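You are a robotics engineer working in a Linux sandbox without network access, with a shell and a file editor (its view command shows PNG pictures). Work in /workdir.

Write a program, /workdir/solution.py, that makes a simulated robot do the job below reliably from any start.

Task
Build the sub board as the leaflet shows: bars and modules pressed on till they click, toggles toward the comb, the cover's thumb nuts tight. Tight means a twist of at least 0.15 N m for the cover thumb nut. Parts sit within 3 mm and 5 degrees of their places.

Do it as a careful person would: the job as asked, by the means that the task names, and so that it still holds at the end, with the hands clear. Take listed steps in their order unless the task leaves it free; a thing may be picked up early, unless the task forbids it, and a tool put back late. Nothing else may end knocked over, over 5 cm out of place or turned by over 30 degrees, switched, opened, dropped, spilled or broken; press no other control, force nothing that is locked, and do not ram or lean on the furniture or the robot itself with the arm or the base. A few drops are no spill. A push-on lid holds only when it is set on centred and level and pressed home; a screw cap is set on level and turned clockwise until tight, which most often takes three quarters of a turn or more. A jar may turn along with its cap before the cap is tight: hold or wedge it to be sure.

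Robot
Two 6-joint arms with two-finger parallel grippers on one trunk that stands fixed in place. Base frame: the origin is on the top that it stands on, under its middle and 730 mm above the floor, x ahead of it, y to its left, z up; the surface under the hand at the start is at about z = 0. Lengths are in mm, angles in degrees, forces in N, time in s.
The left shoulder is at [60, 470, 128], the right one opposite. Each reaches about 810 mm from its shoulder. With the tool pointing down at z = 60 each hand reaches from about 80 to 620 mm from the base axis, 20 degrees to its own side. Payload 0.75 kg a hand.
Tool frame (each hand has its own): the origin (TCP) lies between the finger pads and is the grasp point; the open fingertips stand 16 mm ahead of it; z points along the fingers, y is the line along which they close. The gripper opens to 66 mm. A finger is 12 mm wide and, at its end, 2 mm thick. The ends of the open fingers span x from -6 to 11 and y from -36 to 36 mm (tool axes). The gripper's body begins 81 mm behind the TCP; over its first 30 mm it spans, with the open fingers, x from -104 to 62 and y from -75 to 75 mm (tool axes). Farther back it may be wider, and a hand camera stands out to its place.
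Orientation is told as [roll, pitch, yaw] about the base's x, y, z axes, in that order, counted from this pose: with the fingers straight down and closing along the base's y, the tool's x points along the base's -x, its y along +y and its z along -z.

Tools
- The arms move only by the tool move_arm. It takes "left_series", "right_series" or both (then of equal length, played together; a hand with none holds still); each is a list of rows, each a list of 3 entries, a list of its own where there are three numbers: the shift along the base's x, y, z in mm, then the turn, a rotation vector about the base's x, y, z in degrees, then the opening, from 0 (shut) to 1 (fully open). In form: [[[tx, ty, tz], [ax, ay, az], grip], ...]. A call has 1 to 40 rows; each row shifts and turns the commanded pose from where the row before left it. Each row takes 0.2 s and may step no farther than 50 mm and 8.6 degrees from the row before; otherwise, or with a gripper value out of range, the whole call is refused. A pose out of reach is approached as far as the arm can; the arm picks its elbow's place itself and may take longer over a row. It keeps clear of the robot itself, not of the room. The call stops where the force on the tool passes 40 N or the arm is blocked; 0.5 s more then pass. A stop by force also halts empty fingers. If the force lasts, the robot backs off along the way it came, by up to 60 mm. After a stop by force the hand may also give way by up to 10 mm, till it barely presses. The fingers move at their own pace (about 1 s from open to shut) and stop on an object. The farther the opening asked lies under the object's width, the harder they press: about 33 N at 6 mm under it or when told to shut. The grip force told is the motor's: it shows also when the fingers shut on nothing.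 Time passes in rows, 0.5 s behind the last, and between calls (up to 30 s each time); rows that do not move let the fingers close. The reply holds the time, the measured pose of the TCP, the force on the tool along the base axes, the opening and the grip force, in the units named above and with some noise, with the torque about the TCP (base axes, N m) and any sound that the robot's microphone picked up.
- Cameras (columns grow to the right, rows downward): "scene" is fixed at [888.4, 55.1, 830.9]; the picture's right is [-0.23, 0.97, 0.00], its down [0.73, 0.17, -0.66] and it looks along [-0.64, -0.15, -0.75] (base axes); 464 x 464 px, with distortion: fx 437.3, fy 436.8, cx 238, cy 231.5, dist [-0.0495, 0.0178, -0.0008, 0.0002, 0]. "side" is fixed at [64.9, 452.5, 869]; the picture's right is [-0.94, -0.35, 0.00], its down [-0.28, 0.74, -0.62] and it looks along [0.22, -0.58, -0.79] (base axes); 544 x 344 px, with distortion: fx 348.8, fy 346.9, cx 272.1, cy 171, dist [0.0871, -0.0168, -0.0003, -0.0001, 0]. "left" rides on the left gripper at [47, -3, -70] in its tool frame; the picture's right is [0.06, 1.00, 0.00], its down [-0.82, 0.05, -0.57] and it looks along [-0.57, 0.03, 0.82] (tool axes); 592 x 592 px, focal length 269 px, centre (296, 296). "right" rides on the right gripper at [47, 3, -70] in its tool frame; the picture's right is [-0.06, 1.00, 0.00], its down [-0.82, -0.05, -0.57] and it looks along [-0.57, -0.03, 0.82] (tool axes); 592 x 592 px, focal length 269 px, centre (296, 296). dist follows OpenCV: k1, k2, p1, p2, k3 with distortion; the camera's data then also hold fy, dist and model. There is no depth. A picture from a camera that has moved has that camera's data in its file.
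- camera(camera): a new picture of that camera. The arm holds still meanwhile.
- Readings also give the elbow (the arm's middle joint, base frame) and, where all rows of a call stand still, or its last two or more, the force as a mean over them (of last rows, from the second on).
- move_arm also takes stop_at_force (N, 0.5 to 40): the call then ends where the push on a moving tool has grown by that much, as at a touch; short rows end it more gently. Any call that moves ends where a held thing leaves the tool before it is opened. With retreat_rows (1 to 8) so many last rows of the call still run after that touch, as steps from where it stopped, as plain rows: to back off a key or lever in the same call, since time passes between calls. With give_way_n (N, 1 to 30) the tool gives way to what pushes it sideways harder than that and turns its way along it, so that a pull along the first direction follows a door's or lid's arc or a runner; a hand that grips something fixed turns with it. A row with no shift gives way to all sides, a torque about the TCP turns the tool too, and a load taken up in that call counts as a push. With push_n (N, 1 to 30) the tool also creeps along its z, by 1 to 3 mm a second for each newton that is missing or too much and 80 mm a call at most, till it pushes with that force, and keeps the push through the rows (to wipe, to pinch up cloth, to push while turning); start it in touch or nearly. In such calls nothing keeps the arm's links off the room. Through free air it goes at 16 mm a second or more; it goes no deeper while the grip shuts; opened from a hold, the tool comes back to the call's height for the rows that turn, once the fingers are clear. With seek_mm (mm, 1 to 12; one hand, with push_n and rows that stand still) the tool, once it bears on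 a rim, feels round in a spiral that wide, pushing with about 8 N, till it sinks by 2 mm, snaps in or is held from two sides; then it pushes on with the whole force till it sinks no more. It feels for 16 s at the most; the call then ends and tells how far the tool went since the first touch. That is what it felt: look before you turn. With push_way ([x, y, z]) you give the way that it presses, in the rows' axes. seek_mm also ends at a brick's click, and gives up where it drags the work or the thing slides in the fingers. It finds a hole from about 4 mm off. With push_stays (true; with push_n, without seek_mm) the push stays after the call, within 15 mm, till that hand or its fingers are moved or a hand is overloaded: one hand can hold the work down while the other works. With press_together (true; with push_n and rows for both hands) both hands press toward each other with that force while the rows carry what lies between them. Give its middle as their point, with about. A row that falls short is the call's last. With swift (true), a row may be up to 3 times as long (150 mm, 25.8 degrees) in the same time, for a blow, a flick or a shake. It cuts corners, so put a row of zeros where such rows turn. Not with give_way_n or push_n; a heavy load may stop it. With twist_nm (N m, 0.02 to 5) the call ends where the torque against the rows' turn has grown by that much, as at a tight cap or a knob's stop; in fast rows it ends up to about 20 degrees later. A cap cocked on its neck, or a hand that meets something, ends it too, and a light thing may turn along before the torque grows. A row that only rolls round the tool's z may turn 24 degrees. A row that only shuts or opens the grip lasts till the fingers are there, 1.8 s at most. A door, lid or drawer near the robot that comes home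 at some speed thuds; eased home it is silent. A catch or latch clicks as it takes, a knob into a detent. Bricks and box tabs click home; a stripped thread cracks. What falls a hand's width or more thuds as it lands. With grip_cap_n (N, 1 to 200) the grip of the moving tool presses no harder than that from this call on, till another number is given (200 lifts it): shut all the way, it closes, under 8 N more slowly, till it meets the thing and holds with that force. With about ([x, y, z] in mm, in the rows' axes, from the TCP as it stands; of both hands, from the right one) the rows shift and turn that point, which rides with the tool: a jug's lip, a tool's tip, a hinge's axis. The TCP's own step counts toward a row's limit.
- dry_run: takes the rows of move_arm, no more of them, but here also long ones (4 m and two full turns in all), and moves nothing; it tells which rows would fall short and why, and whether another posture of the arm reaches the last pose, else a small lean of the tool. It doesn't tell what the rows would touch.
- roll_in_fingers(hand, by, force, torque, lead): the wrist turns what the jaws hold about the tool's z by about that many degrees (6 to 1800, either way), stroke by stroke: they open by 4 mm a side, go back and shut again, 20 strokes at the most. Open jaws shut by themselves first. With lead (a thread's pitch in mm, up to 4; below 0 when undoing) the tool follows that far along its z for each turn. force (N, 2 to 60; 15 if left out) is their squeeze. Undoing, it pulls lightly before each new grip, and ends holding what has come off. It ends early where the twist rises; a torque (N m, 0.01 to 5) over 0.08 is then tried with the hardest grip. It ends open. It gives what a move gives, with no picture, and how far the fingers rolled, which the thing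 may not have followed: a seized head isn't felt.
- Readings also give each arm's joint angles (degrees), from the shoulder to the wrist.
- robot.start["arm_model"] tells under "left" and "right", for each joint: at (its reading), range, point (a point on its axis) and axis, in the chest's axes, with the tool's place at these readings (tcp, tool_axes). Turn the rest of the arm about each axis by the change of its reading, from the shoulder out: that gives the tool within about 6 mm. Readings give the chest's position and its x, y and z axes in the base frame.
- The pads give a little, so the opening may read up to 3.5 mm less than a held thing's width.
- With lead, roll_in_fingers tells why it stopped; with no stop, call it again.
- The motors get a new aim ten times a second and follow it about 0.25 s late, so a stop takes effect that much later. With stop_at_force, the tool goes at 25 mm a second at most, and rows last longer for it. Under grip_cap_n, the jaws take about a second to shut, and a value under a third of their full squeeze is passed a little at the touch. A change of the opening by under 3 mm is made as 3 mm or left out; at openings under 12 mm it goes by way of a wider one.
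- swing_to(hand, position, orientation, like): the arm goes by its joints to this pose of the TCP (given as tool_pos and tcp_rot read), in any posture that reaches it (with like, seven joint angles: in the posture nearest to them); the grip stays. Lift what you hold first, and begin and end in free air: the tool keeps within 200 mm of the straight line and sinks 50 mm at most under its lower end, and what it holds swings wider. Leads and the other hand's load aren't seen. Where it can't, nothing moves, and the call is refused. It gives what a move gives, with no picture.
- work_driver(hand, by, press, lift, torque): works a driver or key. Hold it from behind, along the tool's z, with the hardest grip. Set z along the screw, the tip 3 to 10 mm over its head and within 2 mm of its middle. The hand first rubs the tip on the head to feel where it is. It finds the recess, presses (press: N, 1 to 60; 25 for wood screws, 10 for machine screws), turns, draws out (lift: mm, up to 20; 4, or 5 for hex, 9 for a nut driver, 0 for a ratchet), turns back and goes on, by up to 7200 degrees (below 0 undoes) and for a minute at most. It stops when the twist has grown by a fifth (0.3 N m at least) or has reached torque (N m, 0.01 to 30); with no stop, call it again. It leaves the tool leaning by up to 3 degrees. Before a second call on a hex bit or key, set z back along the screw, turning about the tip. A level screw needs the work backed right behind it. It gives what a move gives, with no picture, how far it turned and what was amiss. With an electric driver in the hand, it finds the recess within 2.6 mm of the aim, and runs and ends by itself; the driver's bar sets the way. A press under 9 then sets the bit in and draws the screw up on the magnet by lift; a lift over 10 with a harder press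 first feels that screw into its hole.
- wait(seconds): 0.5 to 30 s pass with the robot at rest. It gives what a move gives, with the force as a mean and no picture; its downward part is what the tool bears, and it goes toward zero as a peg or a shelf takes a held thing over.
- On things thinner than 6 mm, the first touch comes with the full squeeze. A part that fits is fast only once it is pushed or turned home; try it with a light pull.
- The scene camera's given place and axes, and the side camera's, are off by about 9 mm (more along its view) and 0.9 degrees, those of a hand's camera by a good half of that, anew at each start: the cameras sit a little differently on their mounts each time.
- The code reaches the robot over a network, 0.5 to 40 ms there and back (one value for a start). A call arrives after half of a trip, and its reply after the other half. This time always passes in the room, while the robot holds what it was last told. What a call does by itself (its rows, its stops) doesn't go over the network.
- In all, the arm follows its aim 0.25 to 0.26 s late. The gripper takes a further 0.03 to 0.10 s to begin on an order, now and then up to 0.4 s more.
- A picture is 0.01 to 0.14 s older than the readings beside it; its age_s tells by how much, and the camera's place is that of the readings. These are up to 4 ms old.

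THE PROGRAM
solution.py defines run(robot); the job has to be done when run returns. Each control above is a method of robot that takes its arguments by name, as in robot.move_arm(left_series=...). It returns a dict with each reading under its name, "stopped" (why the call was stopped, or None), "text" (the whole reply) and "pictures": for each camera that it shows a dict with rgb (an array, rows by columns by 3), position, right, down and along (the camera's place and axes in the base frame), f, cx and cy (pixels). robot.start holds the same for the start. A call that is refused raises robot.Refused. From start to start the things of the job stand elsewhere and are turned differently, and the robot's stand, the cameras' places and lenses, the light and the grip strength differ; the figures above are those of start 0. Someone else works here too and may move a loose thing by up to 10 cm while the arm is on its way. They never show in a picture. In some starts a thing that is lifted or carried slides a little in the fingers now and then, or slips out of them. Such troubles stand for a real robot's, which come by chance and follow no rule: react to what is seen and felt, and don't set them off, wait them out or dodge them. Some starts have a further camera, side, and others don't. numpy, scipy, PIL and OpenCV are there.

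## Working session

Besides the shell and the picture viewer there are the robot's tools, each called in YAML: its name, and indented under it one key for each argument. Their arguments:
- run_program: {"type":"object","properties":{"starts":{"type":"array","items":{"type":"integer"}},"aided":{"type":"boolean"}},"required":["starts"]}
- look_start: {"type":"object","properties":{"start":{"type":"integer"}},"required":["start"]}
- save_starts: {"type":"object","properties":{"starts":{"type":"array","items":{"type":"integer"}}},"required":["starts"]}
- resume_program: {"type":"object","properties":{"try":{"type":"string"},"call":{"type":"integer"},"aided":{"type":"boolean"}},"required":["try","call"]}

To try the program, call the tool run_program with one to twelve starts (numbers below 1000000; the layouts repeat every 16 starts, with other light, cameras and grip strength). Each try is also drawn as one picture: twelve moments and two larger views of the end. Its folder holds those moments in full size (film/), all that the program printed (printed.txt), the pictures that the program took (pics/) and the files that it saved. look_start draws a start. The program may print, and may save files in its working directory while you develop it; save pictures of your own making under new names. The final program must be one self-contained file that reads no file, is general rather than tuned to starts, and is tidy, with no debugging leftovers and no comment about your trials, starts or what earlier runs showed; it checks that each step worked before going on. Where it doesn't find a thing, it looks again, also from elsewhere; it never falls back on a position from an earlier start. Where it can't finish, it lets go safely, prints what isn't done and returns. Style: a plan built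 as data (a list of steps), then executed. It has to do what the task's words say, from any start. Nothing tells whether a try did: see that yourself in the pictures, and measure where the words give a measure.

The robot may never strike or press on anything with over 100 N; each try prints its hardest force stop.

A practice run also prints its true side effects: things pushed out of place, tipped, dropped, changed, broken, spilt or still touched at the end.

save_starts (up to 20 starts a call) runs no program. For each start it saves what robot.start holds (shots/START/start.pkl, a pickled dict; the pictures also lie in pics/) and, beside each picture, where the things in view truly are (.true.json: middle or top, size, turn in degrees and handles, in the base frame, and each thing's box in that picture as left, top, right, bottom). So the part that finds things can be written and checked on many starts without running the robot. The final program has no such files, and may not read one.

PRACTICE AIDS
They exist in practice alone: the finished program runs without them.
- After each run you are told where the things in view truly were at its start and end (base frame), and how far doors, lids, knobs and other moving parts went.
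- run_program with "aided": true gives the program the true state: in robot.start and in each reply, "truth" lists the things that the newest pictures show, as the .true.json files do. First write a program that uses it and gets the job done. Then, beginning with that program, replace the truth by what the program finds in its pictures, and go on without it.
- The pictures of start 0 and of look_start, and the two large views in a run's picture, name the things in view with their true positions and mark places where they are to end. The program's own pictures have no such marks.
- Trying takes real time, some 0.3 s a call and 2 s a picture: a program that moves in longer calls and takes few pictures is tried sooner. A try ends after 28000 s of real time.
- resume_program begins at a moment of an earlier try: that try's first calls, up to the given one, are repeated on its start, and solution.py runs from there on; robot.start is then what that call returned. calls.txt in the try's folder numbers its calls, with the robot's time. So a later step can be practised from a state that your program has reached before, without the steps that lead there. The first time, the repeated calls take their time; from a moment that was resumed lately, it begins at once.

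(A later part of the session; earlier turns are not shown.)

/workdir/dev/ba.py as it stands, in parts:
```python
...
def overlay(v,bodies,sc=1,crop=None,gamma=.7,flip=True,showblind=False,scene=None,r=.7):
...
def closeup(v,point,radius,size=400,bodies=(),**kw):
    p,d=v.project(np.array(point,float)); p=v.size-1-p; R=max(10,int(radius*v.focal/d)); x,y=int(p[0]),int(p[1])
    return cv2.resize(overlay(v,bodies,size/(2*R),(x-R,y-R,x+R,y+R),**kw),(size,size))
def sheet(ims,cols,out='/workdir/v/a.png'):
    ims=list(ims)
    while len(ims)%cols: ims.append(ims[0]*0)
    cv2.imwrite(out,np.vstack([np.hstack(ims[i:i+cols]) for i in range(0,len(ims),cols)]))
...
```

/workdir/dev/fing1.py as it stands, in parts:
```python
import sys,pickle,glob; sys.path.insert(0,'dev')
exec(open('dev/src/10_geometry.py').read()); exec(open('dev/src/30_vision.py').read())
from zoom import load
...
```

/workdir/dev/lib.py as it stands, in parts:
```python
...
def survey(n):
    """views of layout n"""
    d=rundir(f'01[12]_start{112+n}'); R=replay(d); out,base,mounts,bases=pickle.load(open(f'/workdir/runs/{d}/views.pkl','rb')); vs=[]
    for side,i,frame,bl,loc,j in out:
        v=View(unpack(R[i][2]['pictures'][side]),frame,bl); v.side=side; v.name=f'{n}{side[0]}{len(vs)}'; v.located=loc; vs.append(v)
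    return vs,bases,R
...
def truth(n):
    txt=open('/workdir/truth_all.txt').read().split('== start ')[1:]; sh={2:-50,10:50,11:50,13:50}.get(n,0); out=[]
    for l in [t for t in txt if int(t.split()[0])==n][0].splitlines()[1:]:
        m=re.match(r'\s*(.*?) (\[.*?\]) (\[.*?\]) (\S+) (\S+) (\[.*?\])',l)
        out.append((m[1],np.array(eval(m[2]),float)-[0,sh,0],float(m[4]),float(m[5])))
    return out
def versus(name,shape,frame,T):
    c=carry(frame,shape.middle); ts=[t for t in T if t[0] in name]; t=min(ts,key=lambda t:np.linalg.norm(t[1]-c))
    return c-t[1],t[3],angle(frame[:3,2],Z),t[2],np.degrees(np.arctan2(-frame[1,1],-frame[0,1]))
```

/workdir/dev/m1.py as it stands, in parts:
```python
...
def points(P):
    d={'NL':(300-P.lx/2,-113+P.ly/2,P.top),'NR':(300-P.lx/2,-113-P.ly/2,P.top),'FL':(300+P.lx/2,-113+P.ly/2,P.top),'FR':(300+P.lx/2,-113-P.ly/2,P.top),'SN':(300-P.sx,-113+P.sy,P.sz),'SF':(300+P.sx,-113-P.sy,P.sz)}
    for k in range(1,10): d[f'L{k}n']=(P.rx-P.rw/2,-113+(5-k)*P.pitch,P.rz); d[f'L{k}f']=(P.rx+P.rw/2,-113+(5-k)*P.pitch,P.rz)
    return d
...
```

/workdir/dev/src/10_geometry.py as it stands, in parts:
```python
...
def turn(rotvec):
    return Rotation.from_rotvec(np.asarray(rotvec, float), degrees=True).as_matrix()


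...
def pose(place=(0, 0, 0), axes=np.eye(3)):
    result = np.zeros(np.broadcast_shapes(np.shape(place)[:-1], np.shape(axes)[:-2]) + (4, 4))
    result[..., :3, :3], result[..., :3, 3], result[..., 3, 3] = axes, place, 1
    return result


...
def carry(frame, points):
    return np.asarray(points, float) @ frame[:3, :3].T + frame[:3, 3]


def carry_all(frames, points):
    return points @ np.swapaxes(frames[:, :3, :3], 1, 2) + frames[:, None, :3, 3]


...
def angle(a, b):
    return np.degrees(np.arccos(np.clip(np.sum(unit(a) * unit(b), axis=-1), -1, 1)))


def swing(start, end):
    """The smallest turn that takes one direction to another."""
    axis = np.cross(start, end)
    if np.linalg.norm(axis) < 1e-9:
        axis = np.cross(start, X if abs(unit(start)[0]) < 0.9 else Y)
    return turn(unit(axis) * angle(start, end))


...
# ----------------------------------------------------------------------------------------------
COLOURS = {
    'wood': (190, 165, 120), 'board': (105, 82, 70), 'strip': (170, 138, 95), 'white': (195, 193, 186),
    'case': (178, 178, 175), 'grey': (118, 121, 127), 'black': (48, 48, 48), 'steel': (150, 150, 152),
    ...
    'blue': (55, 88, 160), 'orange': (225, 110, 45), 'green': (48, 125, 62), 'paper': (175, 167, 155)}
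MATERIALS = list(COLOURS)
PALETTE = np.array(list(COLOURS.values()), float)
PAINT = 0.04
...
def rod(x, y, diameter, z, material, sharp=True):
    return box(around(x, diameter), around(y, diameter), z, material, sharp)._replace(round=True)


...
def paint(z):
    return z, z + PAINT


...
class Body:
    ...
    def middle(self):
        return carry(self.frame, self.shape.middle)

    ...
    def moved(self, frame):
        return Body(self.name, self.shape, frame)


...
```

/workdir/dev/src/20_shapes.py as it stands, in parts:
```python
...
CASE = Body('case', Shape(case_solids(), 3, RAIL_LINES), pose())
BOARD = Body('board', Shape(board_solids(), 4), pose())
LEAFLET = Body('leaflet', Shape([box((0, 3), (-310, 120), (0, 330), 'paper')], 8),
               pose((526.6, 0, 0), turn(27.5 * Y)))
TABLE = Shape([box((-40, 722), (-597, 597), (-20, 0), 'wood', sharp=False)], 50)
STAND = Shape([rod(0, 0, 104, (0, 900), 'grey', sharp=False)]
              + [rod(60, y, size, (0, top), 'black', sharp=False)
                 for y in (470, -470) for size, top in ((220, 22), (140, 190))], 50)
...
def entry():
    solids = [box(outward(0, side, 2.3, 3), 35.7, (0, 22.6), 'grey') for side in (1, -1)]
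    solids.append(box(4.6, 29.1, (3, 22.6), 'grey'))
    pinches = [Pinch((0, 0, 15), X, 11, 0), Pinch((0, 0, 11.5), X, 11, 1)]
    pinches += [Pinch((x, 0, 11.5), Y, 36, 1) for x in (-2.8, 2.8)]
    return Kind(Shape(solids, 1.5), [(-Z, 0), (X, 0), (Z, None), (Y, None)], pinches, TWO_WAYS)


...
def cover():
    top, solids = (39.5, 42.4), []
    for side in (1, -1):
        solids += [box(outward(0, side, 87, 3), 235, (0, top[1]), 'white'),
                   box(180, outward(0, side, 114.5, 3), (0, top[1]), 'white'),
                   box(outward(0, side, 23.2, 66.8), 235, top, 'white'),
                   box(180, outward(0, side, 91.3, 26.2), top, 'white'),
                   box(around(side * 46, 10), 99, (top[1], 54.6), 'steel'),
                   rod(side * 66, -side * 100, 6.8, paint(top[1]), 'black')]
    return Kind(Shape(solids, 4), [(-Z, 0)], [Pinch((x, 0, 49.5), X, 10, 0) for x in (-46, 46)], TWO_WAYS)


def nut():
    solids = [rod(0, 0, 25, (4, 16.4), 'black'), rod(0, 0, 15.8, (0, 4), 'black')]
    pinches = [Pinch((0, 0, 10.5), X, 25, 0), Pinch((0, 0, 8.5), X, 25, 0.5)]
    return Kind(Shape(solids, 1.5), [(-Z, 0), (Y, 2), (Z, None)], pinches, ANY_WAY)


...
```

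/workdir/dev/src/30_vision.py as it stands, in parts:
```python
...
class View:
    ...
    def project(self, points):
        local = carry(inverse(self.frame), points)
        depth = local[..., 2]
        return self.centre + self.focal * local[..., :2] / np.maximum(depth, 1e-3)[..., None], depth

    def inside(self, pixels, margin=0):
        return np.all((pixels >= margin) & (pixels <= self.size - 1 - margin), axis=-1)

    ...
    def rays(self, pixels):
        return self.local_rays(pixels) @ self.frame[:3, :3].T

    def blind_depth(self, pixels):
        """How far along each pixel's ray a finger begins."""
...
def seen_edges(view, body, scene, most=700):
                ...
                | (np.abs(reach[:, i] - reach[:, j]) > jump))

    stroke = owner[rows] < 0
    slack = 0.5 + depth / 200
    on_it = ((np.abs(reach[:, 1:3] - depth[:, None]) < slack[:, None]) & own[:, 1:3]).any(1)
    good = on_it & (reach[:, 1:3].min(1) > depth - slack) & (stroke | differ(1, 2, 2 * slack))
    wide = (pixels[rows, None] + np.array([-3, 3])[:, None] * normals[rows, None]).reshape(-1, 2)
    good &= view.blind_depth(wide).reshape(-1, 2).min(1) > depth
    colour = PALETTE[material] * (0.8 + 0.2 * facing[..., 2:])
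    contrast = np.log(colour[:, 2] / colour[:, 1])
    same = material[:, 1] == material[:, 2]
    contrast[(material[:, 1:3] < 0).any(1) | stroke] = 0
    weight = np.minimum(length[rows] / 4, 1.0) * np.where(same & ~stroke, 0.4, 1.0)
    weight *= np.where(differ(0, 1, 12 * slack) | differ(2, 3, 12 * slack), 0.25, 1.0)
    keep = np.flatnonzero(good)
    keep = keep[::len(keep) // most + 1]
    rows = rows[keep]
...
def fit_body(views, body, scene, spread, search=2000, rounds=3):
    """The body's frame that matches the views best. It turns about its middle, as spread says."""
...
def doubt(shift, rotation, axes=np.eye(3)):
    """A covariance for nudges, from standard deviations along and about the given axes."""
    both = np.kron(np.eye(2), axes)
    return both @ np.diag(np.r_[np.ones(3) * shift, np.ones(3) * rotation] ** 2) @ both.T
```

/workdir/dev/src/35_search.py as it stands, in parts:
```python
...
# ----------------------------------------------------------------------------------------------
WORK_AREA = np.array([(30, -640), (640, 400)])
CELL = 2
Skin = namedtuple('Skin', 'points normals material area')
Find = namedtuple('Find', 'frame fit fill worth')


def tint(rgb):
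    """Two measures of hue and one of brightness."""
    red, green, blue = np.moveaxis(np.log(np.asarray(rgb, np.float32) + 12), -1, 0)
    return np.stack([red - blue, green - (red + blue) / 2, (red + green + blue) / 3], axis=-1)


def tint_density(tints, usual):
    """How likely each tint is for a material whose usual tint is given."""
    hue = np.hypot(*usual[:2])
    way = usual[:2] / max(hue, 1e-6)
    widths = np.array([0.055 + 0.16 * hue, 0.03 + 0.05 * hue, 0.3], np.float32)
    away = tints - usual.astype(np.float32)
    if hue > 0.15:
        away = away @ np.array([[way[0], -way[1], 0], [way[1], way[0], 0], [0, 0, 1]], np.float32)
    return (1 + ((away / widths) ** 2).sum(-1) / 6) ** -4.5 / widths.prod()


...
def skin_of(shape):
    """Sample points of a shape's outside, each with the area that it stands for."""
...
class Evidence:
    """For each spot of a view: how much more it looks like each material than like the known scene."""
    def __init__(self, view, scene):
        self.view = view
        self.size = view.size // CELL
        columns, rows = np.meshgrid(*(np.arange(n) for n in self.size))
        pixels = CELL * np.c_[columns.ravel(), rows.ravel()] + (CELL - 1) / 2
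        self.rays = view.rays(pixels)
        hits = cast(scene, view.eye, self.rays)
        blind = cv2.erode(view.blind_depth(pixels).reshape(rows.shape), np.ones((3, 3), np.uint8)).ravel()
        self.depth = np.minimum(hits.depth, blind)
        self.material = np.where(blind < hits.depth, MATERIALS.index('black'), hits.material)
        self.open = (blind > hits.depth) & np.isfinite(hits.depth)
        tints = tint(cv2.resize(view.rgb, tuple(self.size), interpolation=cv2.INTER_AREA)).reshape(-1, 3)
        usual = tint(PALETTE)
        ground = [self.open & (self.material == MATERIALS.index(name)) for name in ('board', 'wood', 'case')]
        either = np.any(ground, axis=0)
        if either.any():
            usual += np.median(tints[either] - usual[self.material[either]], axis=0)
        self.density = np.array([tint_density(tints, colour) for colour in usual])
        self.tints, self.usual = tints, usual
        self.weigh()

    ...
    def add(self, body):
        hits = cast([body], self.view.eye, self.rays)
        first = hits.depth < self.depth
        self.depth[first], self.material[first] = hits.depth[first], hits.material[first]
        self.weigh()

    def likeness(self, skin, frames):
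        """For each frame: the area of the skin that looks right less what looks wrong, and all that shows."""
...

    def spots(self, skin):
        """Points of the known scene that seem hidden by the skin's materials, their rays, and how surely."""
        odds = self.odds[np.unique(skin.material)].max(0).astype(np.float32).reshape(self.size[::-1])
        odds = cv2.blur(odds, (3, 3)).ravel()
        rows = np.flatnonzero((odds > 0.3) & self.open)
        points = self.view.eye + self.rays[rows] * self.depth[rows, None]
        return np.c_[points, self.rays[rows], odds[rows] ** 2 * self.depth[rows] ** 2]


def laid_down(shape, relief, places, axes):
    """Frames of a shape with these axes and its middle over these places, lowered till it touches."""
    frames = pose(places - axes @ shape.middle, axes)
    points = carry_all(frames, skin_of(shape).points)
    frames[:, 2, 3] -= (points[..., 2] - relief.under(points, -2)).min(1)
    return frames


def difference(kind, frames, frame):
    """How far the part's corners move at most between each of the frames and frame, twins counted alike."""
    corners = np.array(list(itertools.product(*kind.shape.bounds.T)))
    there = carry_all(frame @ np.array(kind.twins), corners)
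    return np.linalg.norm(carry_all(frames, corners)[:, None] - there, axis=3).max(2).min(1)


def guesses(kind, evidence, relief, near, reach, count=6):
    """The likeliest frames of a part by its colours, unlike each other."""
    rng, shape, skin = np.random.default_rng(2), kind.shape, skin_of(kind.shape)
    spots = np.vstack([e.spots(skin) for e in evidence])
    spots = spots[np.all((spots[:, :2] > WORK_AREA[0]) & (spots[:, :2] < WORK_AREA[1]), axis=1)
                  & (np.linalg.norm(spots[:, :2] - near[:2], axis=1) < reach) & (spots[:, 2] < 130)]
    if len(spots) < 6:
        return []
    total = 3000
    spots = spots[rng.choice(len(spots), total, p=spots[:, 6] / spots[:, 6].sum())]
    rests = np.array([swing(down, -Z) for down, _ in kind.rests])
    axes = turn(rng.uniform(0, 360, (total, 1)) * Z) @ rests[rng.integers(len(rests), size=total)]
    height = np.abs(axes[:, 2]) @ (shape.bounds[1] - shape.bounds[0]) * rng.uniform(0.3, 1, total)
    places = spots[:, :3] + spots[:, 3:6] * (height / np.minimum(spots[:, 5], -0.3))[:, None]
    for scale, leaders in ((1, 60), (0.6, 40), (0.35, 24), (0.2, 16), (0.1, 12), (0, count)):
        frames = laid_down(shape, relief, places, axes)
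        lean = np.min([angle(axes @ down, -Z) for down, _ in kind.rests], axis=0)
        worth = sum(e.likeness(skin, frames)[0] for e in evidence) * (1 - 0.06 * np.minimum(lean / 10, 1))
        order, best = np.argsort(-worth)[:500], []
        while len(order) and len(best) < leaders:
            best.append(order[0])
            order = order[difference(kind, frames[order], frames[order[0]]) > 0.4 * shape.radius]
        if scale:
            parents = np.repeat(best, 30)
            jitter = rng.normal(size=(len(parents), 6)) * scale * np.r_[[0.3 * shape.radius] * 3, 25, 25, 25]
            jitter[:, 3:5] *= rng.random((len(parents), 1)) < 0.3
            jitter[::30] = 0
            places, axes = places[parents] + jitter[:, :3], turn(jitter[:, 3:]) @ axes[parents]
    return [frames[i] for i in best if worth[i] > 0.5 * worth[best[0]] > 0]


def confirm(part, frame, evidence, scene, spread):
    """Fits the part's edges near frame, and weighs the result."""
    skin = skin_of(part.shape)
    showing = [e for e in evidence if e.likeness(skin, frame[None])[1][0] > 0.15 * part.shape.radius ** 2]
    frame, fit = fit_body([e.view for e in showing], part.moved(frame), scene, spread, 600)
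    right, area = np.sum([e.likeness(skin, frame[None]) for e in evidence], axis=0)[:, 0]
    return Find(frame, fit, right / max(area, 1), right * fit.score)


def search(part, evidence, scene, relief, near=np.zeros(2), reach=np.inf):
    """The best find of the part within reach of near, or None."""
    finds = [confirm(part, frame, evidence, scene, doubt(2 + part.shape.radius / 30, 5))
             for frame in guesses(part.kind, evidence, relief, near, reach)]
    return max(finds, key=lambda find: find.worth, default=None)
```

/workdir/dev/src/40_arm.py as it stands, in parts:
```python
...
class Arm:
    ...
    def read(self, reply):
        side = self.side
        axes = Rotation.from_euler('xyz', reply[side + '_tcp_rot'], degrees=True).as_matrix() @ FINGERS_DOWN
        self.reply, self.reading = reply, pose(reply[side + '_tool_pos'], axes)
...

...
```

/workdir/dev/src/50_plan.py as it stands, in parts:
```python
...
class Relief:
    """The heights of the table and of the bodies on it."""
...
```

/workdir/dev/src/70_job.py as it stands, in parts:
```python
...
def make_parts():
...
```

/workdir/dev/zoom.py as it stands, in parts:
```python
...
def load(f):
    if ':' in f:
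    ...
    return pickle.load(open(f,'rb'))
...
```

```bash
cd /workdir/dev; python3 - <<'E'
import numpy as np
T=dict(wood=(0.33,0.01,5.17),board=(0.36,-0.04,4.55),strip=(0.43,0.02,4.68),white=(0.05,-0.02,5.5),case=(0.08,-0.015,5.25),grey=(0.01,-0.03,4.7),black=(0.03,-0.04,4.25),steel=(0.02,-0.03,5.05),brass=(0.8,0.14,4.55),copper=(1.0,-0.08,4.35),red=(1.08,-0.47,4.65),yellow=(1.27,0.42,5.05),blue=(-0.8,-0.09,4.65),orange=(1.28,0,5.0),green=(-0.12,0.51,4.55),paper=(0.15,-0.01,5.27))
M=np.array([[1,0,-1],[-.5,1,-.5],[1/3,1/3,1/3]])
it=[f"'{k}': {tuple(int(round(x)) for x in np.exp(np.linalg.solve(M,np.array(v)+[0,.025,-.2]))-12)}" for k,v in T.items()]
txt='COLOURS = {\n'+',\n'.join('    '+', '.join(it[i:i+4]) for i in range(0,16,4))+'}\n'; print(txt)
s=open('src/10_geometry.py').read(); a=s.index('COLOURS = {'); b=s.index('MATERIALS =')
open('src/10_geometry.py','w').write(s[:a]+txt+s[b:])
s=open('src/35_search.py').read()
s=s.replace("[0.055 + 0.16 * hue, 0.03 + 0.05 * hue, 0.3]","[0.06 + 0.12 * hue, 0.02 + 0.05 * hue, 0.38]")
s=s.replace("        order, best = np.argsort(-worth)[:500], []","        worth[frames[:, 2, 3] > 110] = -np.inf\n        order, best = np.argsort(-worth)[:500], []")
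open('src/35_search.py','w').write(s)
E
(python3 t5.py 0 1 2 3 4 5 6 7 > o1.txt &  python3 t5.py 8 9 10 11 12 13 14 15 > o2.txt; wait); cat > ev.py <<'E'
import re,numpy as np
st={}
for l in open('o1.txt').read().splitlines()+open('o2.txt').read().splitlines():
    if l.startswith('layout'): n=l.split()[1]; continue
    if 'NONE' in l: print(n,l); continue
    e=np.array(re.search(r'\[(.*)\]',l)[1].split(),float); ok=' OK ' in l; tt,mt=map(int,re.search(r'tilt (\d+)/(\d+)',l).groups())
    good=np.abs(e).max()<2.5 and (abs(tt-mt)<7)
    f,s=map(float,re.search(r'fill (\S+) score (\S+)',l).groups())
    if ok and good: st.setdefault(l[8:34].strip().rstrip('012 ').split()[-1],[]).append((f,s))
    elif not('nest' in l and not ok and not good): print(n,l)
for k,v in st.items(): print(k,len(v),np.min(v,0),np.median(v,0))
E
python3 ev.py
```

```text
COLOURS = {
    'wood': (156, 135, 109), 'board': (81, 65, 53), 'strip': (96, 79, 58), 'white': (193, 189, 183),
    'case': (150, 145, 137), 'grey': (79, 78, 78), 'black': (47, 45, 45), 'steel': (117, 115, 115),
    'brass': (97, 74, 37), 'copper': (95, 49, 27), 'red': (158, 52, 46), 'yellow': (196, 160, 46),
    'blue': (47, 70, 119), 'orange': (217, 112, 52), 'green': (49, 99, 57), 'paper': (159, 149, 135)}

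0    nest sub board cover            OK fill 0.67 score 0.71 sup 575 [-0.2  0.4 -2.6] tilt 0/0 yaw -90/-90 0.2s
0    srch cable entry 0              -- fill 0.78 score 0.50 sup 108 [-0.4  0.5 -1.4] tilt 0/1 yaw -32/-32 1.5s
0    srch cable entry 1              -- fill 0.78 score 0.50 sup 108 [-0.4  0.5 -1.4] tilt 0/1 yaw -32/-32 1.4s
0    srch cable entry 2              -- fill 0.78 score 0.50 sup 108 [-0.4  0.5 -1.4] tilt 0/1 yaw -32/-32 1.6s
0    srch cover thumb nut 0          -- fill 0.58 score 0.50 sup 59 [-36.1 181.   17.3] tilt 180/174 yaw 144/-28 1.2s
0    srch cover thumb nut 1          -- fill 0.58 score 0.50 sup 59 [-36.1 181.   17.3] tilt 180/174 yaw 144/-28 1.2s
1    nest sub board cover            OK fill 0.69 score 0.68 sup 561 [-0.3  0.4 -2.5] tilt 0/0 yaw -90/-90 0.2s
1    srch cable entry 0              -- fill 0.66 score 0.43 sup 86 [-0.4  1.2 -3.3] tilt 0/2 yaw 158/158 1.4s
1    srch cable entry 1              -- fill 0.66 score 0.43 sup 86 [-0.4  1.2 -3.3] tilt 0/2 yaw 158/158 1.4s
1    srch cable entry 2              -- fill 0.66 score 0.43 sup 86 [-0.4  1.2 -3.3] tilt 0/2 yaw 158/158 1.4s
1    srch cover thumb nut 1          OK fill 0.64 score 0.57 sup 25 [  37.3 -176.8   -0.6] tilt 0/178 yaw 48/-6 1.1s
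2    srch cable entry 2              OK fill 0.65 score 0.52 sup 34 [ 0.2 -0.8 -0.7] tilt 0/8 yaw 158/-20 1.2s
2    srch cover thumb nut 1          OK fill 0.53 score 0.68 sup 21 [ 138.3 -280.8   13.3] tilt 0/0 yaw 1/78 1.1s
3    nest sub board cover            OK fill 0.72 score 0.70 sup 587 [-0.   0.3 -2.7] tilt 0/0 yaw -90/-90 0.3s
3    srch cable entry 2              -- fill 0.81 score 0.45 sup 53 [-1.5  2.6 -3.7] tilt 0/2 yaw -88/-87 1.3s
3    srch cover thumb nut 0          OK fill 0.55 score 0.64 sup 63 [-0.5  0.2  2.7] tilt 0/178 yaw 16/17 1.2s
3    srch cover thumb nut 1          OK fill 0.57 score 0.59 sup 41 [ 158.9 -111.9   12.1] tilt 0/1 yaw 16/-86 1.1s
4    nest sub board cover            OK fill 0.66 score 0.74 sup 630 [-0.1  0.1 -2.8] tilt 0/0 yaw -90/-90 0.2s
4    srch cover thumb nut 1          OK fill 0.57 score 0.51 sup 38 [ 149.6 -118.7   18. ] tilt 0/160 yaw 89/3 1.2s
5    srch main switch                -- fill 0.39 score 0.19 sup 342 [   0.3 -558.     5.7] tilt 90/89 yaw -1/1 2.6s
5    srch cable entry 1              -- fill 0.70 score 0.49 sup 69 [-0.9  1.7 -2.3] tilt 0/4 yaw -178/3 1.4s
5    srch cable entry 2              -- fill 0.70 score 0.49 sup 69 [-0.9  1.7 -2.3] tilt 0/4 yaw -178/3 1.8s
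5    srch cover thumb nut 1          OK fill 0.68 score 0.59 sup 25 [  47.9 -178.4   -0.5] tilt 0/178 yaw 176/123 1.1s
6    srch main switch                -- fill 0.50 score 0.27 sup 326 [-105.7 -558.8   -2.3] tilt 90/95 yaw 53/164 2.4s
6    srch cable entry 0              -- fill 0.73 score 0.48 sup 113 [-0.1  0.1 -0.8] tilt 0/1 yaw -86/-86 1.4s
6    srch cable entry 1              -- fill 0.73 score 0.48 sup 113 [-0.1  0.1 -0.8] tilt 0/1 yaw -86/-86 1.8s
6    srch cable entry 2              -- fill 0.73 score 0.48 sup 113 [-0.1  0.1 -0.8] tilt 0/1 yaw -86/-86 1.5s
6    srch cover thumb nut 0          OK fill 0.51 score 0.50 sup 83 [0.2 0.3 2.5] tilt 0/168 yaw 4/-2 1.4s
6    srch cover thumb nut 1          -- fill 0.63 score 0.49 sup 39 [  13.9 -175.8    3.5] tilt 0/48 yaw 4/-78 1.0s
7    nest sub board cover            OK fill 0.69 score 0.69 sup 577 [-0.1  0.3 -2.7] tilt 0/0 yaw -90/-90 0.2s
7    srch cover thumb nut 0          OK fill 0.48 score 0.51 sup 82 [ 0.7 -0.2  3.5] tilt 7/169 yaw 92/9 1.0s
7    srch cover thumb nut 1          OK fill 0.61 score 0.56 sup 32 [  32.8 -129.4    6.8] tilt 7/153 yaw 92/-170 0.9s
8    srch cable entry 1              -- fill 0.85 score 0.48 sup 102 [-0.2  0.1 -0.9] tilt 0/1 yaw -13/-13 1.5s
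8    srch cable entry 2              -- fill 0.85 score 0.48 sup 102 [-0.2  0.1 -0.9] tilt 0/1 yaw -13/-13 1.4s
8    srch cover thumb nut 1          OK fill 0.69 score 0.64 sup 26 [ 104.5 -289.2   14.9] tilt 0/177 yaw -148/30 1.2s
9    srch main switch                -- fill 0.35 score 0.22 sup 304 [  23.8 -562.1    3.1] tilt 90/92 yaw -11/46 2.6s
9    srch cable entry 2              -- fill 0.35 score 0.25 sup 72 [327.2 441.6  15.2] tilt 0/120 yaw 57/-41 1.4s
9    srch cover thumb nut 0          -- fill 0.66 score 0.43 sup 83 [-0.9  1.6  3.4] tilt 7/154 yaw 127/-79 1.3s
9    srch cover thumb nut 1          -- fill 0.66 score 0.43 sup 83 [-0.9  1.6  3.4] tilt 7/154 yaw 127/-79 1.1s
10    srch main switch                OK fill 0.27 score 0.67 sup 289 [134.6 -49.3 -22.5] tilt 0/89 yaw 0/131 2.4s
10    srch earth leakage breaker      -- fill 0.71 score 0.28 sup 108 [-264.7 -738.6  -14. ] tilt 90/87 yaw 83/-43 1.3s
10    srch cable entry 0              -- fill 0.60 score 0.38 sup 65 [205.2 400.5  11.8] tilt 0/44 yaw 62/92 1.2s
10    srch cable entry 1              -- fill 0.60 score 0.38 sup 65 [205.2 400.5  11.8] tilt 0/44 yaw 62/92 1.2s
10    srch cable entry 2              -- fill 0.60 score 0.38 sup 65 [205.2 400.5  11.8] tilt 0/44 yaw 62/92 1.1s
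10    srch cover thumb nut 1          -- fill 0.77 score 0.49 sup 58 [  7.2 -89.9   5.4] tilt 0/138 yaw 10/149 1.7s
11    nest sub board cover            OK fill 0.67 score 0.66 sup 617 [-0.3  0.4 -3.4] tilt 0/0 yaw -90/-90 0.2s
11    srch cable entry 0              -- fill 0.67 score 0.20 sup 53 [153.8 -78.1 -18.1] tilt 37/105 yaw 85/-175 1.3s
11    srch cable entry 1              -- fill 0.67 score 0.20 sup 53 [153.8 -78.1 -18.1] tilt 37/105 yaw 85/-175 1.2s
11    srch cable entry 2              -- fill 0.67 score 0.20 sup 53 [153.8 -78.1 -18.1] tilt 37/105 yaw 85/-175 1.2s
11    srch cover thumb nut 0          -- fill 0.48 score 0.39 sup 77 [ 0.3 -2.  -0.8] tilt 0/169 yaw -28/23 1.3s
11    srch cover thumb nut 1          -- fill 0.48 score 0.39 sup 77 [ 0.3 -2.  -0.8] tilt 0/169 yaw -28/23 1.3s
12    srch cover thumb nut 1          -- fill 0.73 score 0.49 sup 45 [ 30. -54.  -1.] tilt 0/1 yaw -73/-97 1.4s
13    srch earth bar                  -- fill 0.63 score 0.49 sup 172 [-1.3  0.3  1.7] tilt 90/40 yaw 99/99 2.1s
13    srch cable entry 0              -- fill 0.58 score 0.14 sup 43 [ 175.8 -214.1  -12.9] tilt 0/150 yaw -147/-170 1.2s
13    srch cable entry 1              -- fill 0.58 score 0.14 sup 43 [ 175.8 -214.1  -12.9] tilt 0/150 yaw -147/-170 1.1s
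13    srch cable entry 2              -- fill 0.58 score 0.14 sup 43 [ 175.8 -214.1  -12.9] tilt 0/150 yaw -147/-170 1.3s
13    srch cover thumb nut 0          OK fill 0.70 score 0.54 sup 60 [-147.  -151.4  -11.5] tilt 0/177 yaw 175/165 1.1s
13    srch cover thumb nut 1          -- fill 0.35 score 0.41 sup 73 [-0.7  1.2  3.7] tilt 0/156 yaw 175/24 1.2s
14    srch cover thumb nut 1          OK fill 0.48 score 0.77 sup 33 [  81.4 -104.4   14.7] tilt 0/2 yaw 12/-38 1.1s
15    nest sub board cover            OK fill 0.73 score 0.70 sup 638 [-0.   0.4 -2.5] tilt 0/0 yaw -90/-89 0.2s
15    srch cable entry 0              -- fill 0.72 score 0.41 sup 100 [-0.4  0.6 -1.4] tilt 0/2 yaw 91/-90 1.4s
15    srch cable entry 1              -- fill 0.72 score 0.41 sup 100 [-0.4  0.6 -1.4] tilt 0/2 yaw 91/-90 1.3s
15    srch cable entry 2              -- fill 0.72 score 0.41 sup 100 [-0.4  0.6 -1.4] tilt 0/2 yaw 91/-90 1.4s
15    srch cover thumb nut 0          -- fill 0.24 score 0.25 sup 70 [-43.6 356.6  -4.2] tilt 87/23 yaw -6/-28 1.4s
15    srch cover thumb nut 1          -- fill 0.24 score 0.25 sup 70 [-43.6 356.6  -4.2] tilt 87/23 yaw -6/-28 1.4s
breaker 95 [0.19 0.63] [0.48 0.8 ]
module 16 [0.55 0.76] [0.665 0.81 ]
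switch 12 [0.36 0.69] [0.445 0.77 ]
bar 31 [0.28 0.64] [0.58 0.73]
busbar 16 [0.38 0.72] [0.515 0.79 ]
nut 8 [0.39 0.51] [0.52  0.625]
cover 9 [0.5 0.6] [0.79 0.78]
entry 20 [0.59 0.52] [0.705 0.68 ]
```

```bash
cd /workdir/dev; cat > t8.py <<'E'
exec(open('lib.py').read())
ims=[]
def best(vs,c):
    r=[]
    for v in vs[3:-1]:
        p,d=v.project(c)
        if v.inside(p,15) and not np.isfinite(v.blind_depth(p[None]))[0]: r.append((d,v))
    return [v for d,v in sorted(r,key=lambda x:x[0])]
for n in (0,3,6,7,9,15):
    vs,bases,R=survey(n); T=truth(n)
    for name,c,yaw,tilt in T:
        if 'nut' in name:
            b=Body('n',nut().shape,pose(c,turn(tilt*X))@pose(-nut().shape.middle))
            for v in (best(vs,c)*2)[:2]: ims.append(closeup(v,c,24,200)); 
for n in (0,1,5,15):
    vs,bases,R=survey(n); T=truth(n)
    for name,c,yaw,tilt in T:
        if 'entry' in name:
            b=Body('n',entry().shape,pose(c,turn((yaw+90)*Z))@pose(-entry().shape.middle))
            v=best(vs,c)[0]; ims.append(closeup(v,c,28,200,[b],scene=[b,BOARD],r=.5))
sheet(ims,6)
E
python3 t8.py
```

```text
(no output)
```

View /workdir/v/a.png

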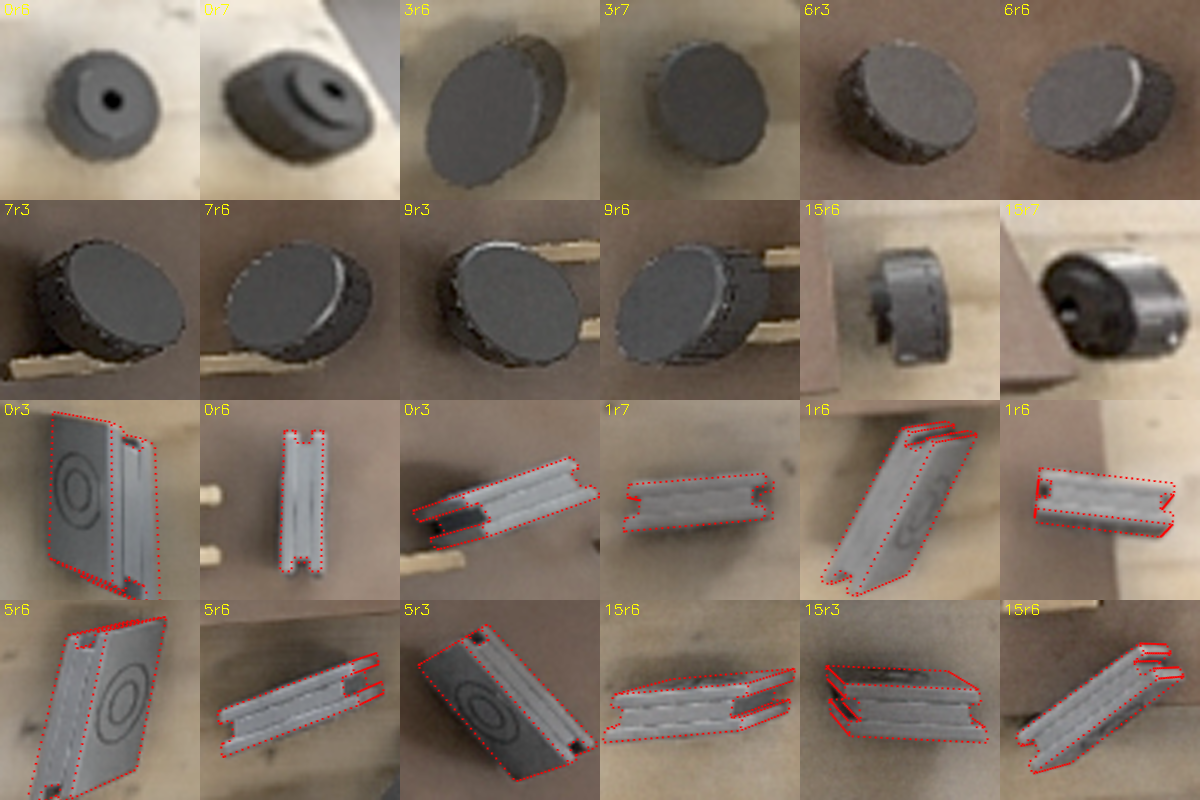

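```bash
cd /workdir/dev; python3 - <<'E'
import numpy as np
T=dict(wood=(0.33,0.01,5.2),board=(0.36,-0.04,4.57),strip=(0.43,0.02,4.8),white=(0.05,-0.02,5.67),case=(0.08,-0.015,5.45),grey=(0.01,-0.03,4.88),black=(0.03,-0.04,4.4),dark=(0.03,-0.03,3.7),steel=(0.02,-0.03,5.13),brass=(0.8,0.14,4.67),copper=(1.0,-0.08,4.6),red=(1.08,-0.47,4.84),yellow=(1.27,0.42,5.11),blue=(-0.8,-0.09,4.85),orange=(1.28,0,5.11),green=(-0.12,0.51,4.74),paper=(0.15,-0.01,5.45))
M=np.array([[1,0,-1],[-.5,1,-.5],[1/3,1/3,1/3]])
it=[f"'{k}': {tuple(int(round(x)) for x in np.exp(np.linalg.solve(M,np.array(v)+[0,.025,-.2]))-12)}" for k,v in T.items()]
txt='COLOURS = {\n'+',\n'.join('    '+', '.join(it[i:i+4]) for i in range(0,17,4))+'}\n'; print(txt)
s=open('src/10_geometry.py').read(); a=s.index('COLOURS = {'); b=s.index('MATERIALS =')
open('src/10_geometry.py','w').write(s[:a]+txt+s[b:])
s=open('src/30_vision.py').read()
s=s.replace("PALETTE[material] * (0.8 + 0.2 * facing[..., 2:])","PALETTE[material] * (0.65 + 0.35 * facing[..., 2:])")
open('src/30_vision.py','w').write(s)
s=open('src/20_shapes.py').read()
s=s.replace("rod(0, 0, 15.8, (0, 4), 'black')]","rod(0, 0, 15.8, (PAINT, 4), 'black'), rod(0, 0, 5.5, paint(0), 'dark')]")
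s=s.replace("6.8, paint(top[1]), 'black')","6.8, paint(top[1]), 'dark')")
open('src/20_shapes.py','w').write(s)
s=open('src/35_search.py').read()
s=s.replace("Find = namedtuple('Find', 'frame fit fill worth')","Find = namedtuple('Find', 'frame fit fill worth')\nBELIEVED = 0.72")
s=s.replace('''        usual = tint(PALETTE)
''','''        usual = tint(PALETTE)
''')
s=s.replace('''        self.density = np.array([tint_density(tints, colour) for colour in usual])
        self.tints, self.usual = tints, usual
''','''        self.density = np.array([tint_density(tints, colour - 0.15 * Z) for colour in usual])
''')
s=s.replace("points = carry_all(frames, skin_of(shape).points)","points = carry_all(frames, shape.points[::len(shape.points) // 200 + 1])")
s=s.replace('''    spots = np.vstack([e.spots(skin) for e in evidence])
    spots = spots[np.all((spots[:, :2] > WORK_AREA[0]) & (spots[:, :2] < WORK_AREA[1]), axis=1)
                  & (np.linalg.norm(spots[:, :2] - near[:2], axis=1) < reach) & (spots[:, 2] < 130)]
    if len(spots) < 6:
        return []
    total = 3000
''','''    spots = [e.spots(skin, near, reach) for e in evidence]
    evidence = [e for e, found in zip(evidence, spots) if len(found) > 3]
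    if not evidence:
        return []
    total, spots = 2500, np.vstack(spots)
''')
s=s.replace("def spots(self, skin):","def spots(self, skin, near, reach):")
s=s.replace('''        return np.c_[points, self.rays[rows], odds[rows] ** 2 * self.depth[rows] ** 2]''','''        wanted = (np.all((points > WORK_AREA[0]) & (points < WORK_AREA[1]), axis=1)
                  & (np.linalg.norm(points[:, :2] - near[:2], axis=1) < reach))
        return np.c_[points, self.rays[rows], odds[rows] ** 2 * self.depth[rows] ** 2][wanted]''')
s=s.replace("[(30, -640), (640, 400)]","[(30, -640, -5), (640, 400, 130)]")
s=s.replace('''            order = order[difference(kind, frames[order], frames[order[0]]) > 0.4 * shape.radius]
''','''            order = order[difference(kind, frames[order], frames[best[-1]]) > 0.4 * shape.radius]
            same_spot = np.linalg.norm(places[:, :2] - places[best[-1], :2], axis=1) < shape.radius
            if same_spot[best].sum() >= 0.6 * leaders:
                order = order[~same_spot[order]]
''').replace("np.argsort(-worth)[:500]","np.argsort(-worth)[:800]")
s=s.replace("near, reach, count=6)","near, reach, count=8)").replace("worth[i] > 0.5 * worth[best[0]] > 0","worth[i] > 0.3 * worth[best[0]] > 0")
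s=s[:s.index("def confirm")]+'''def confirm(part, frame, evidence, scene, relief, spread):
    """Fits the part's edges near frame, lying level if it will, and weighs the result."""
    shape, skin = part.shape, skin_of(part.shape)
    views = [e.view for e in evidence if e.likeness(skin, frame[None])[1][0] > 0.15 * shape.radius ** 2]

    def weighed(frame, fit):
        right, area = np.sum([e.likeness(skin, frame[None]) for e in evidence], axis=0)[:, 0]
        fill = right / max(area, 0.5 * shape.radius ** 2)
        hover = frame[2, 3] - laid_down(shape, relief, carry(frame, shape.middle), frame[None, :3, :3])[0, 2, 3]
        return Find(frame, fit, fill, fit.score * min(1, fit.support / 12) + fill / 2 - max(abs(hover) - 2, 0) / 30)

    free = weighed(*fit_body(views, part.moved(frame), scene, spread, 600))
    axes = free.frame[:3, :3]
    down = min((axes @ down for down, _ in part.kind.rests), key=lambda down: down[2])
    if angle(down, -Z) > 16 or free.worth < BELIEVED - 0.25:
        return free
    frame = laid_down(shape, relief, carry(free.frame, shape.middle), (swing(down, -Z) @ axes)[None])[0]
    level = weighed(*fit_body(views, part.moved(frame), scene, doubt((2, 2, 0.6), (0.4, 0.4, 3)), 200, 2))
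    return level if level.worth > free.worth - 0.04 else free._replace(worth=free.worth - 0.04)


def search(part, evidence, scene, relief, near=np.zeros(2), reach=np.inf):
    """The best find of the part within reach of near, or None."""
    finds = [confirm(part, frame, evidence, scene, relief, doubt(2 + part.shape.radius / 30, 5))
             for frame in guesses(part.kind, evidence, relief, near, reach)]
    return max((find for find in finds if find.worth > BELIEVED), key=lambda find: find.worth, default=None)


def search_all(parts, views, scene):
    """Gives frames to those of the parts that the views show: the large ones first, the surest first."""
    scene, evidence = list(scene), [Evidence(view, scene) for view in views]

    def accept(part, find):
        part.frame = find.frame
        scene.append(part)
        for e in evidence:
            e.add(part)

    relief = Relief(scene)
    for part in parts:
        if part.nest is not None:
            find = confirm(part, part.nest, evidence, scene, relief, doubt(1.5, 1))
            if find.worth > BELIEVED + 0.05:
                accept(part, find)
    for least in (100, 55, 30, 0):
        wanted = [part for part in parts if part.frame is None and part.shape.radius > least]
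        while wanted:
            relief = Relief(scene)
            finds = [(search(part, evidence, scene, relief), part) for part in {p.shape: p for p in wanted}.values()]
            finds = sorted((pair for pair in finds if pair[0]), key=lambda pair: -pair[0].worth)
            taken = []
            for find, part in finds:
                if all(np.linalg.norm(carry(find.frame, part.shape.middle) - other.middle()) > other.shape.radius
                       for other in taken):
                    accept(part, find)
                    taken.append(part)
            wanted = [part for part in wanted if part.frame is None and any(part.shape is p.shape for _, p in finds)]
'''
open('src/35_search.py','w').write(s)
E
cat > t5.py <<'E'
exec(open('lib.py').read())
_c=confirm; LAST={}
def confirm(part,*a):
    f=_c(part,*a); LAST[f.frame.tobytes()]=f; return f
for n in map(int,sys.argv[1:]):
    vs,bases,R=survey(n); T=truth(n); parts=make_parts(); base=bases['right']
    scene=[CASE,BOARD,LEAFLET,Body('stand',STAND,base),Body('table',TABLE,base)]
    t=time.time(); search_all(parts,vs[:-1],scene); print('layout',n,'%.1f'%(time.time()-t))
    for p in parts:
        if p.frame is None: print('  NONE',p.name); continue
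        f=LAST[p.frame.tobytes()]; e,tt,mt,ty,my=versus(p.name,p.shape,f.frame,T)
        print('  ','srch','%-26s'%p.name,'OK','fill %.2f score %.2f sup %d worth %.2f'%(f.fill,f.fit.score,f.fit.support,f.worth),e.round(1),'tilt %d/%d yaw %d/%d'%(tt,mt,ty,my),p.middle().round())
    pickle.dump({p.name:p.frame for p in parts},open(f'found{n}.pkl','wb'))
E
sed -i 's/re.search(r.\\\[(.\*)\\\].,l)/re.search(r"\\[(.*?)\\]",l)/; s/n=l.split()\[1\]; continue/n=l.split()[1]; print(l,end="; "); continue/' ev.py
cat > all5.sh <<'E'
(python3 t5.py 0 1 2 3 4 5 6 7 > o1.txt &  python3 t5.py 8 9 10 11 12 13 14 15 > o2.txt; wait); python3 ev.py
E
bash all5.sh
```

```text
COLOURS = {
    'wood': (161, 140, 112), 'board': (83, 66, 54), 'strip': (110, 91, 67), 'white': (231, 226, 219),
    'case': (186, 180, 170), 'grey': (96, 95, 95), 'black': (56, 54, 54), 'dark': (22, 21, 21),
    'steel': (128, 126, 125), 'brass': (111, 86, 43), 'copper': (125, 67, 38), 'red': (194, 65, 58),
    'yellow': (209, 170, 50), 'blue': (60, 88, 147), 'orange': (243, 126, 59), 'green': (62, 122, 71),
    'paper': (192, 180, 164)}

layout 0 21.5; 0    srch cover thumb nut 0          OK fill 0.46 score 0.65 sup 47 worth 0.88 [-36.3 180.9  13.7] tilt 180/0 yaw 144/-39 [ 190. -379.   23.]
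layout 1 21.8; 1    srch cover thumb nut 1          OK fill 0.54 score 0.72 sup 21 worth 0.99 [  36.4 -177.5   -0.9] tilt 0/0 yaw 48/16 [ 257. -435.   23.]
layout 2 21.1; 2    srch cover thumb nut 1          OK fill 0.59 score 0.69 sup 21 worth 0.99 [ 138.  -280.9   14.1] tilt 0/0 yaw 1/-46 [ 273. -475.   23.]
layout 3 20.5; 3    srch sub board cover            OK fill 0.73 score 0.70 sup 606 worth 1.02 [-0.   0.3 -2.6] tilt 0/0 yaw -90/-90 [ 408. -373.   40.]
3    srch cover thumb nut 0          OK fill 0.52 score 0.56 sup 33 worth 0.83 [ 157.  -113.8   17.9] tilt 0/29 yaw 16/150 [ 287. -454.   27.]
layout 4 19.1; 4    srch sub board cover            OK fill 0.68 score 0.73 sup 632 worth 1.01 [-0.1  0.1 -2.7] tilt 0/0 yaw -90/-90 [ 408. -373.   40.]
4   NONE cover thumb nut 0
layout 5 21.2; 5    srch cover thumb nut 0          OK fill 0.49 score 0.75 sup 21 worth 0.99 [  46.8 -179.3   -0.8] tilt 0/0 yaw 176/0 [ 267. -426.   23.]
layout 6 20.2; 6   NONE cover thumb nut 0
6   NONE cover thumb nut 1
layout 7 21.0; 7    srch sub board cover            OK fill 0.70 score 0.69 sup 571 worth 0.99 [-0.1  0.3 -2.6] tilt 0/0 yaw -90/-90 [ 408. -373.   40.]
7    srch cover thumb nut 0          OK fill 0.47 score 0.60 sup 31 worth 0.84 [  34.4 -128.9    1.2] tilt 7/45 yaw 92/143 [ 277. -434.   25.]
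7    srch cover thumb nut 1          OK fill 0.45 score 0.54 sup 62 worth 0.75 [ 1.6 -0.3  0.1] tilt 7/41 yaw 92/-169 [ 245. -305.   24.]
layout 8 21.1; 8    srch cover thumb nut 0          OK fill 0.56 score 0.78 sup 22 worth 1.07 [ 103.7 -289.9   14.2] tilt 0/0 yaw -148/-4 [ 259. -440.   23.]
layout 9 22.4; 9    srch cable entry 1              OK fill 0.90 score 0.71 sup 33 worth 1.16 [-0.1  0.5  8.4] tilt 0/72 yaw -34/-74 [ 264. -448.   35.]
9    srch cover thumb nut 0          OK fill 0.51 score 0.62 sup 71 worth 0.83 [ 0.2  0.4 -0.1] tilt 7/14 yaw 127/119 [ 221. -271.   24.]
9    srch cover thumb nut 1          OK fill 0.39 score 0.82 sup 36 worth 1.02 [   3.5 -230.9   -0.8] tilt 7/0 yaw 127/-2 [ 225. -502.   23.]
layout 10 24.4; 10   NONE cable entry 0
10    srch cover thumb nut 1          OK fill 0.71 score 0.55 sup 47 worth 0.91 [  7.1 -91.6   2. ] tilt 0/43 yaw 10/-48 [ 170. -391.   11.]
layout 11 14.9; 11    srch sub board cover            OK fill 0.70 score 0.66 sup 614 worth 0.92 [-0.4  0.4 -3.2] tilt 0/0 yaw -90/-90 [ 408. -373.   40.]
11   NONE comb busbar
11   NONE cable entry 0
11   NONE cable entry 1
11   NONE cable entry 2
11   NONE cover thumb nut 0
11   NONE cover thumb nut 1
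layout 12 20.1; 12    srch cover thumb nut 0          OK fill 0.64 score 0.51 sup 45 worth 0.83 [ 29.9 -54.1  -0.9] tilt 0/0 yaw -73/-99 [ 171. -412.    8.]
layout 13 16.1; 13   NONE comb busbar
13   NONE cable entry 0
13   NONE cable entry 1
13   NONE cable entry 2
13   NONE cover thumb nut 0
13    srch cover thumb nut 1          OK fill 0.53 score 0.61 sup 50 worth 0.87 [-146.9 -151.3  -14.9] tilt 0/0 yaw 175/-140 [ 136. -405.    9.]
layout 14 20.7; 14    srch cover thumb nut 1          OK fill 0.49 score 0.73 sup 36 worth 0.98 [  81.4 -104.7   14.3] tilt 0/0 yaw 12/-13 [ 234. -480.   23.]
layout 15 18.8; 15    srch sub board cover            OK fill 0.73 score 0.70 sup 628 worth 1.03 [-0.   0.5 -2.5] tilt 0/0 yaw -90/-90 [ 408. -373.   41.]
15   NONE cover thumb nut 0
15   NONE cover thumb nut 1
switch 16 [0.34 0.63] [0.44  0.765]
breaker 96 [0.18 0.62] [0.48 0.8 ]
module 16 [0.55 0.74] [0.67 0.79]
cover 11 [0.52 0.6 ] [0.7  0.76]
bar 32 [0.32 0.65] [0.58  0.725]
busbar 14 [0.35 0.72] [0.52  0.795]
entry 40 [0.5  0.44] [0.72  0.645]
nut 10 [0.32 0.55] [0.415 0.64 ]
```

```bash
cd /workdir/dev; cat > t9.py <<'E'
exec(open('lib.py').read())
n=int(sys.argv[1]); mat=sys.argv[2]
vs,bases,R=survey(n); parts=make_parts(); base=bases['right']; F=pickle.load(open(f'found{n}.pkl','rb'))
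scene=[CASE,BOARD,LEAFLET,Body('stand',STAND,base),Body('table',TABLE,base)]
for p in parts:
    if F[p.name] is not None: p.frame=F[p.name]; scene.append(p)
ims=[];ims2=[]
for k in map(int,sys.argv[3:]):
    v=vs[k]; e=Evidence(v,scene)
    ims.append(cv2.resize(overlay(v,scene[:2]+scene[5:],1,r=.5),(444,444),interpolation=cv2.INTER_AREA))
    o=e.odds[MATERIALS.index(mat)].reshape(296,296)[::-1,::-1]
    ims2.append(cv2.resize(cv2.cvtColor(np.uint8(127+127*np.clip(o,-1,1)),cv2.COLOR_GRAY2BGR),(444,444)))
sheet(ims+ims2,len(ims))
E
python3 t9.py 11 grey 4 6 7
```

```text
(no output)
```

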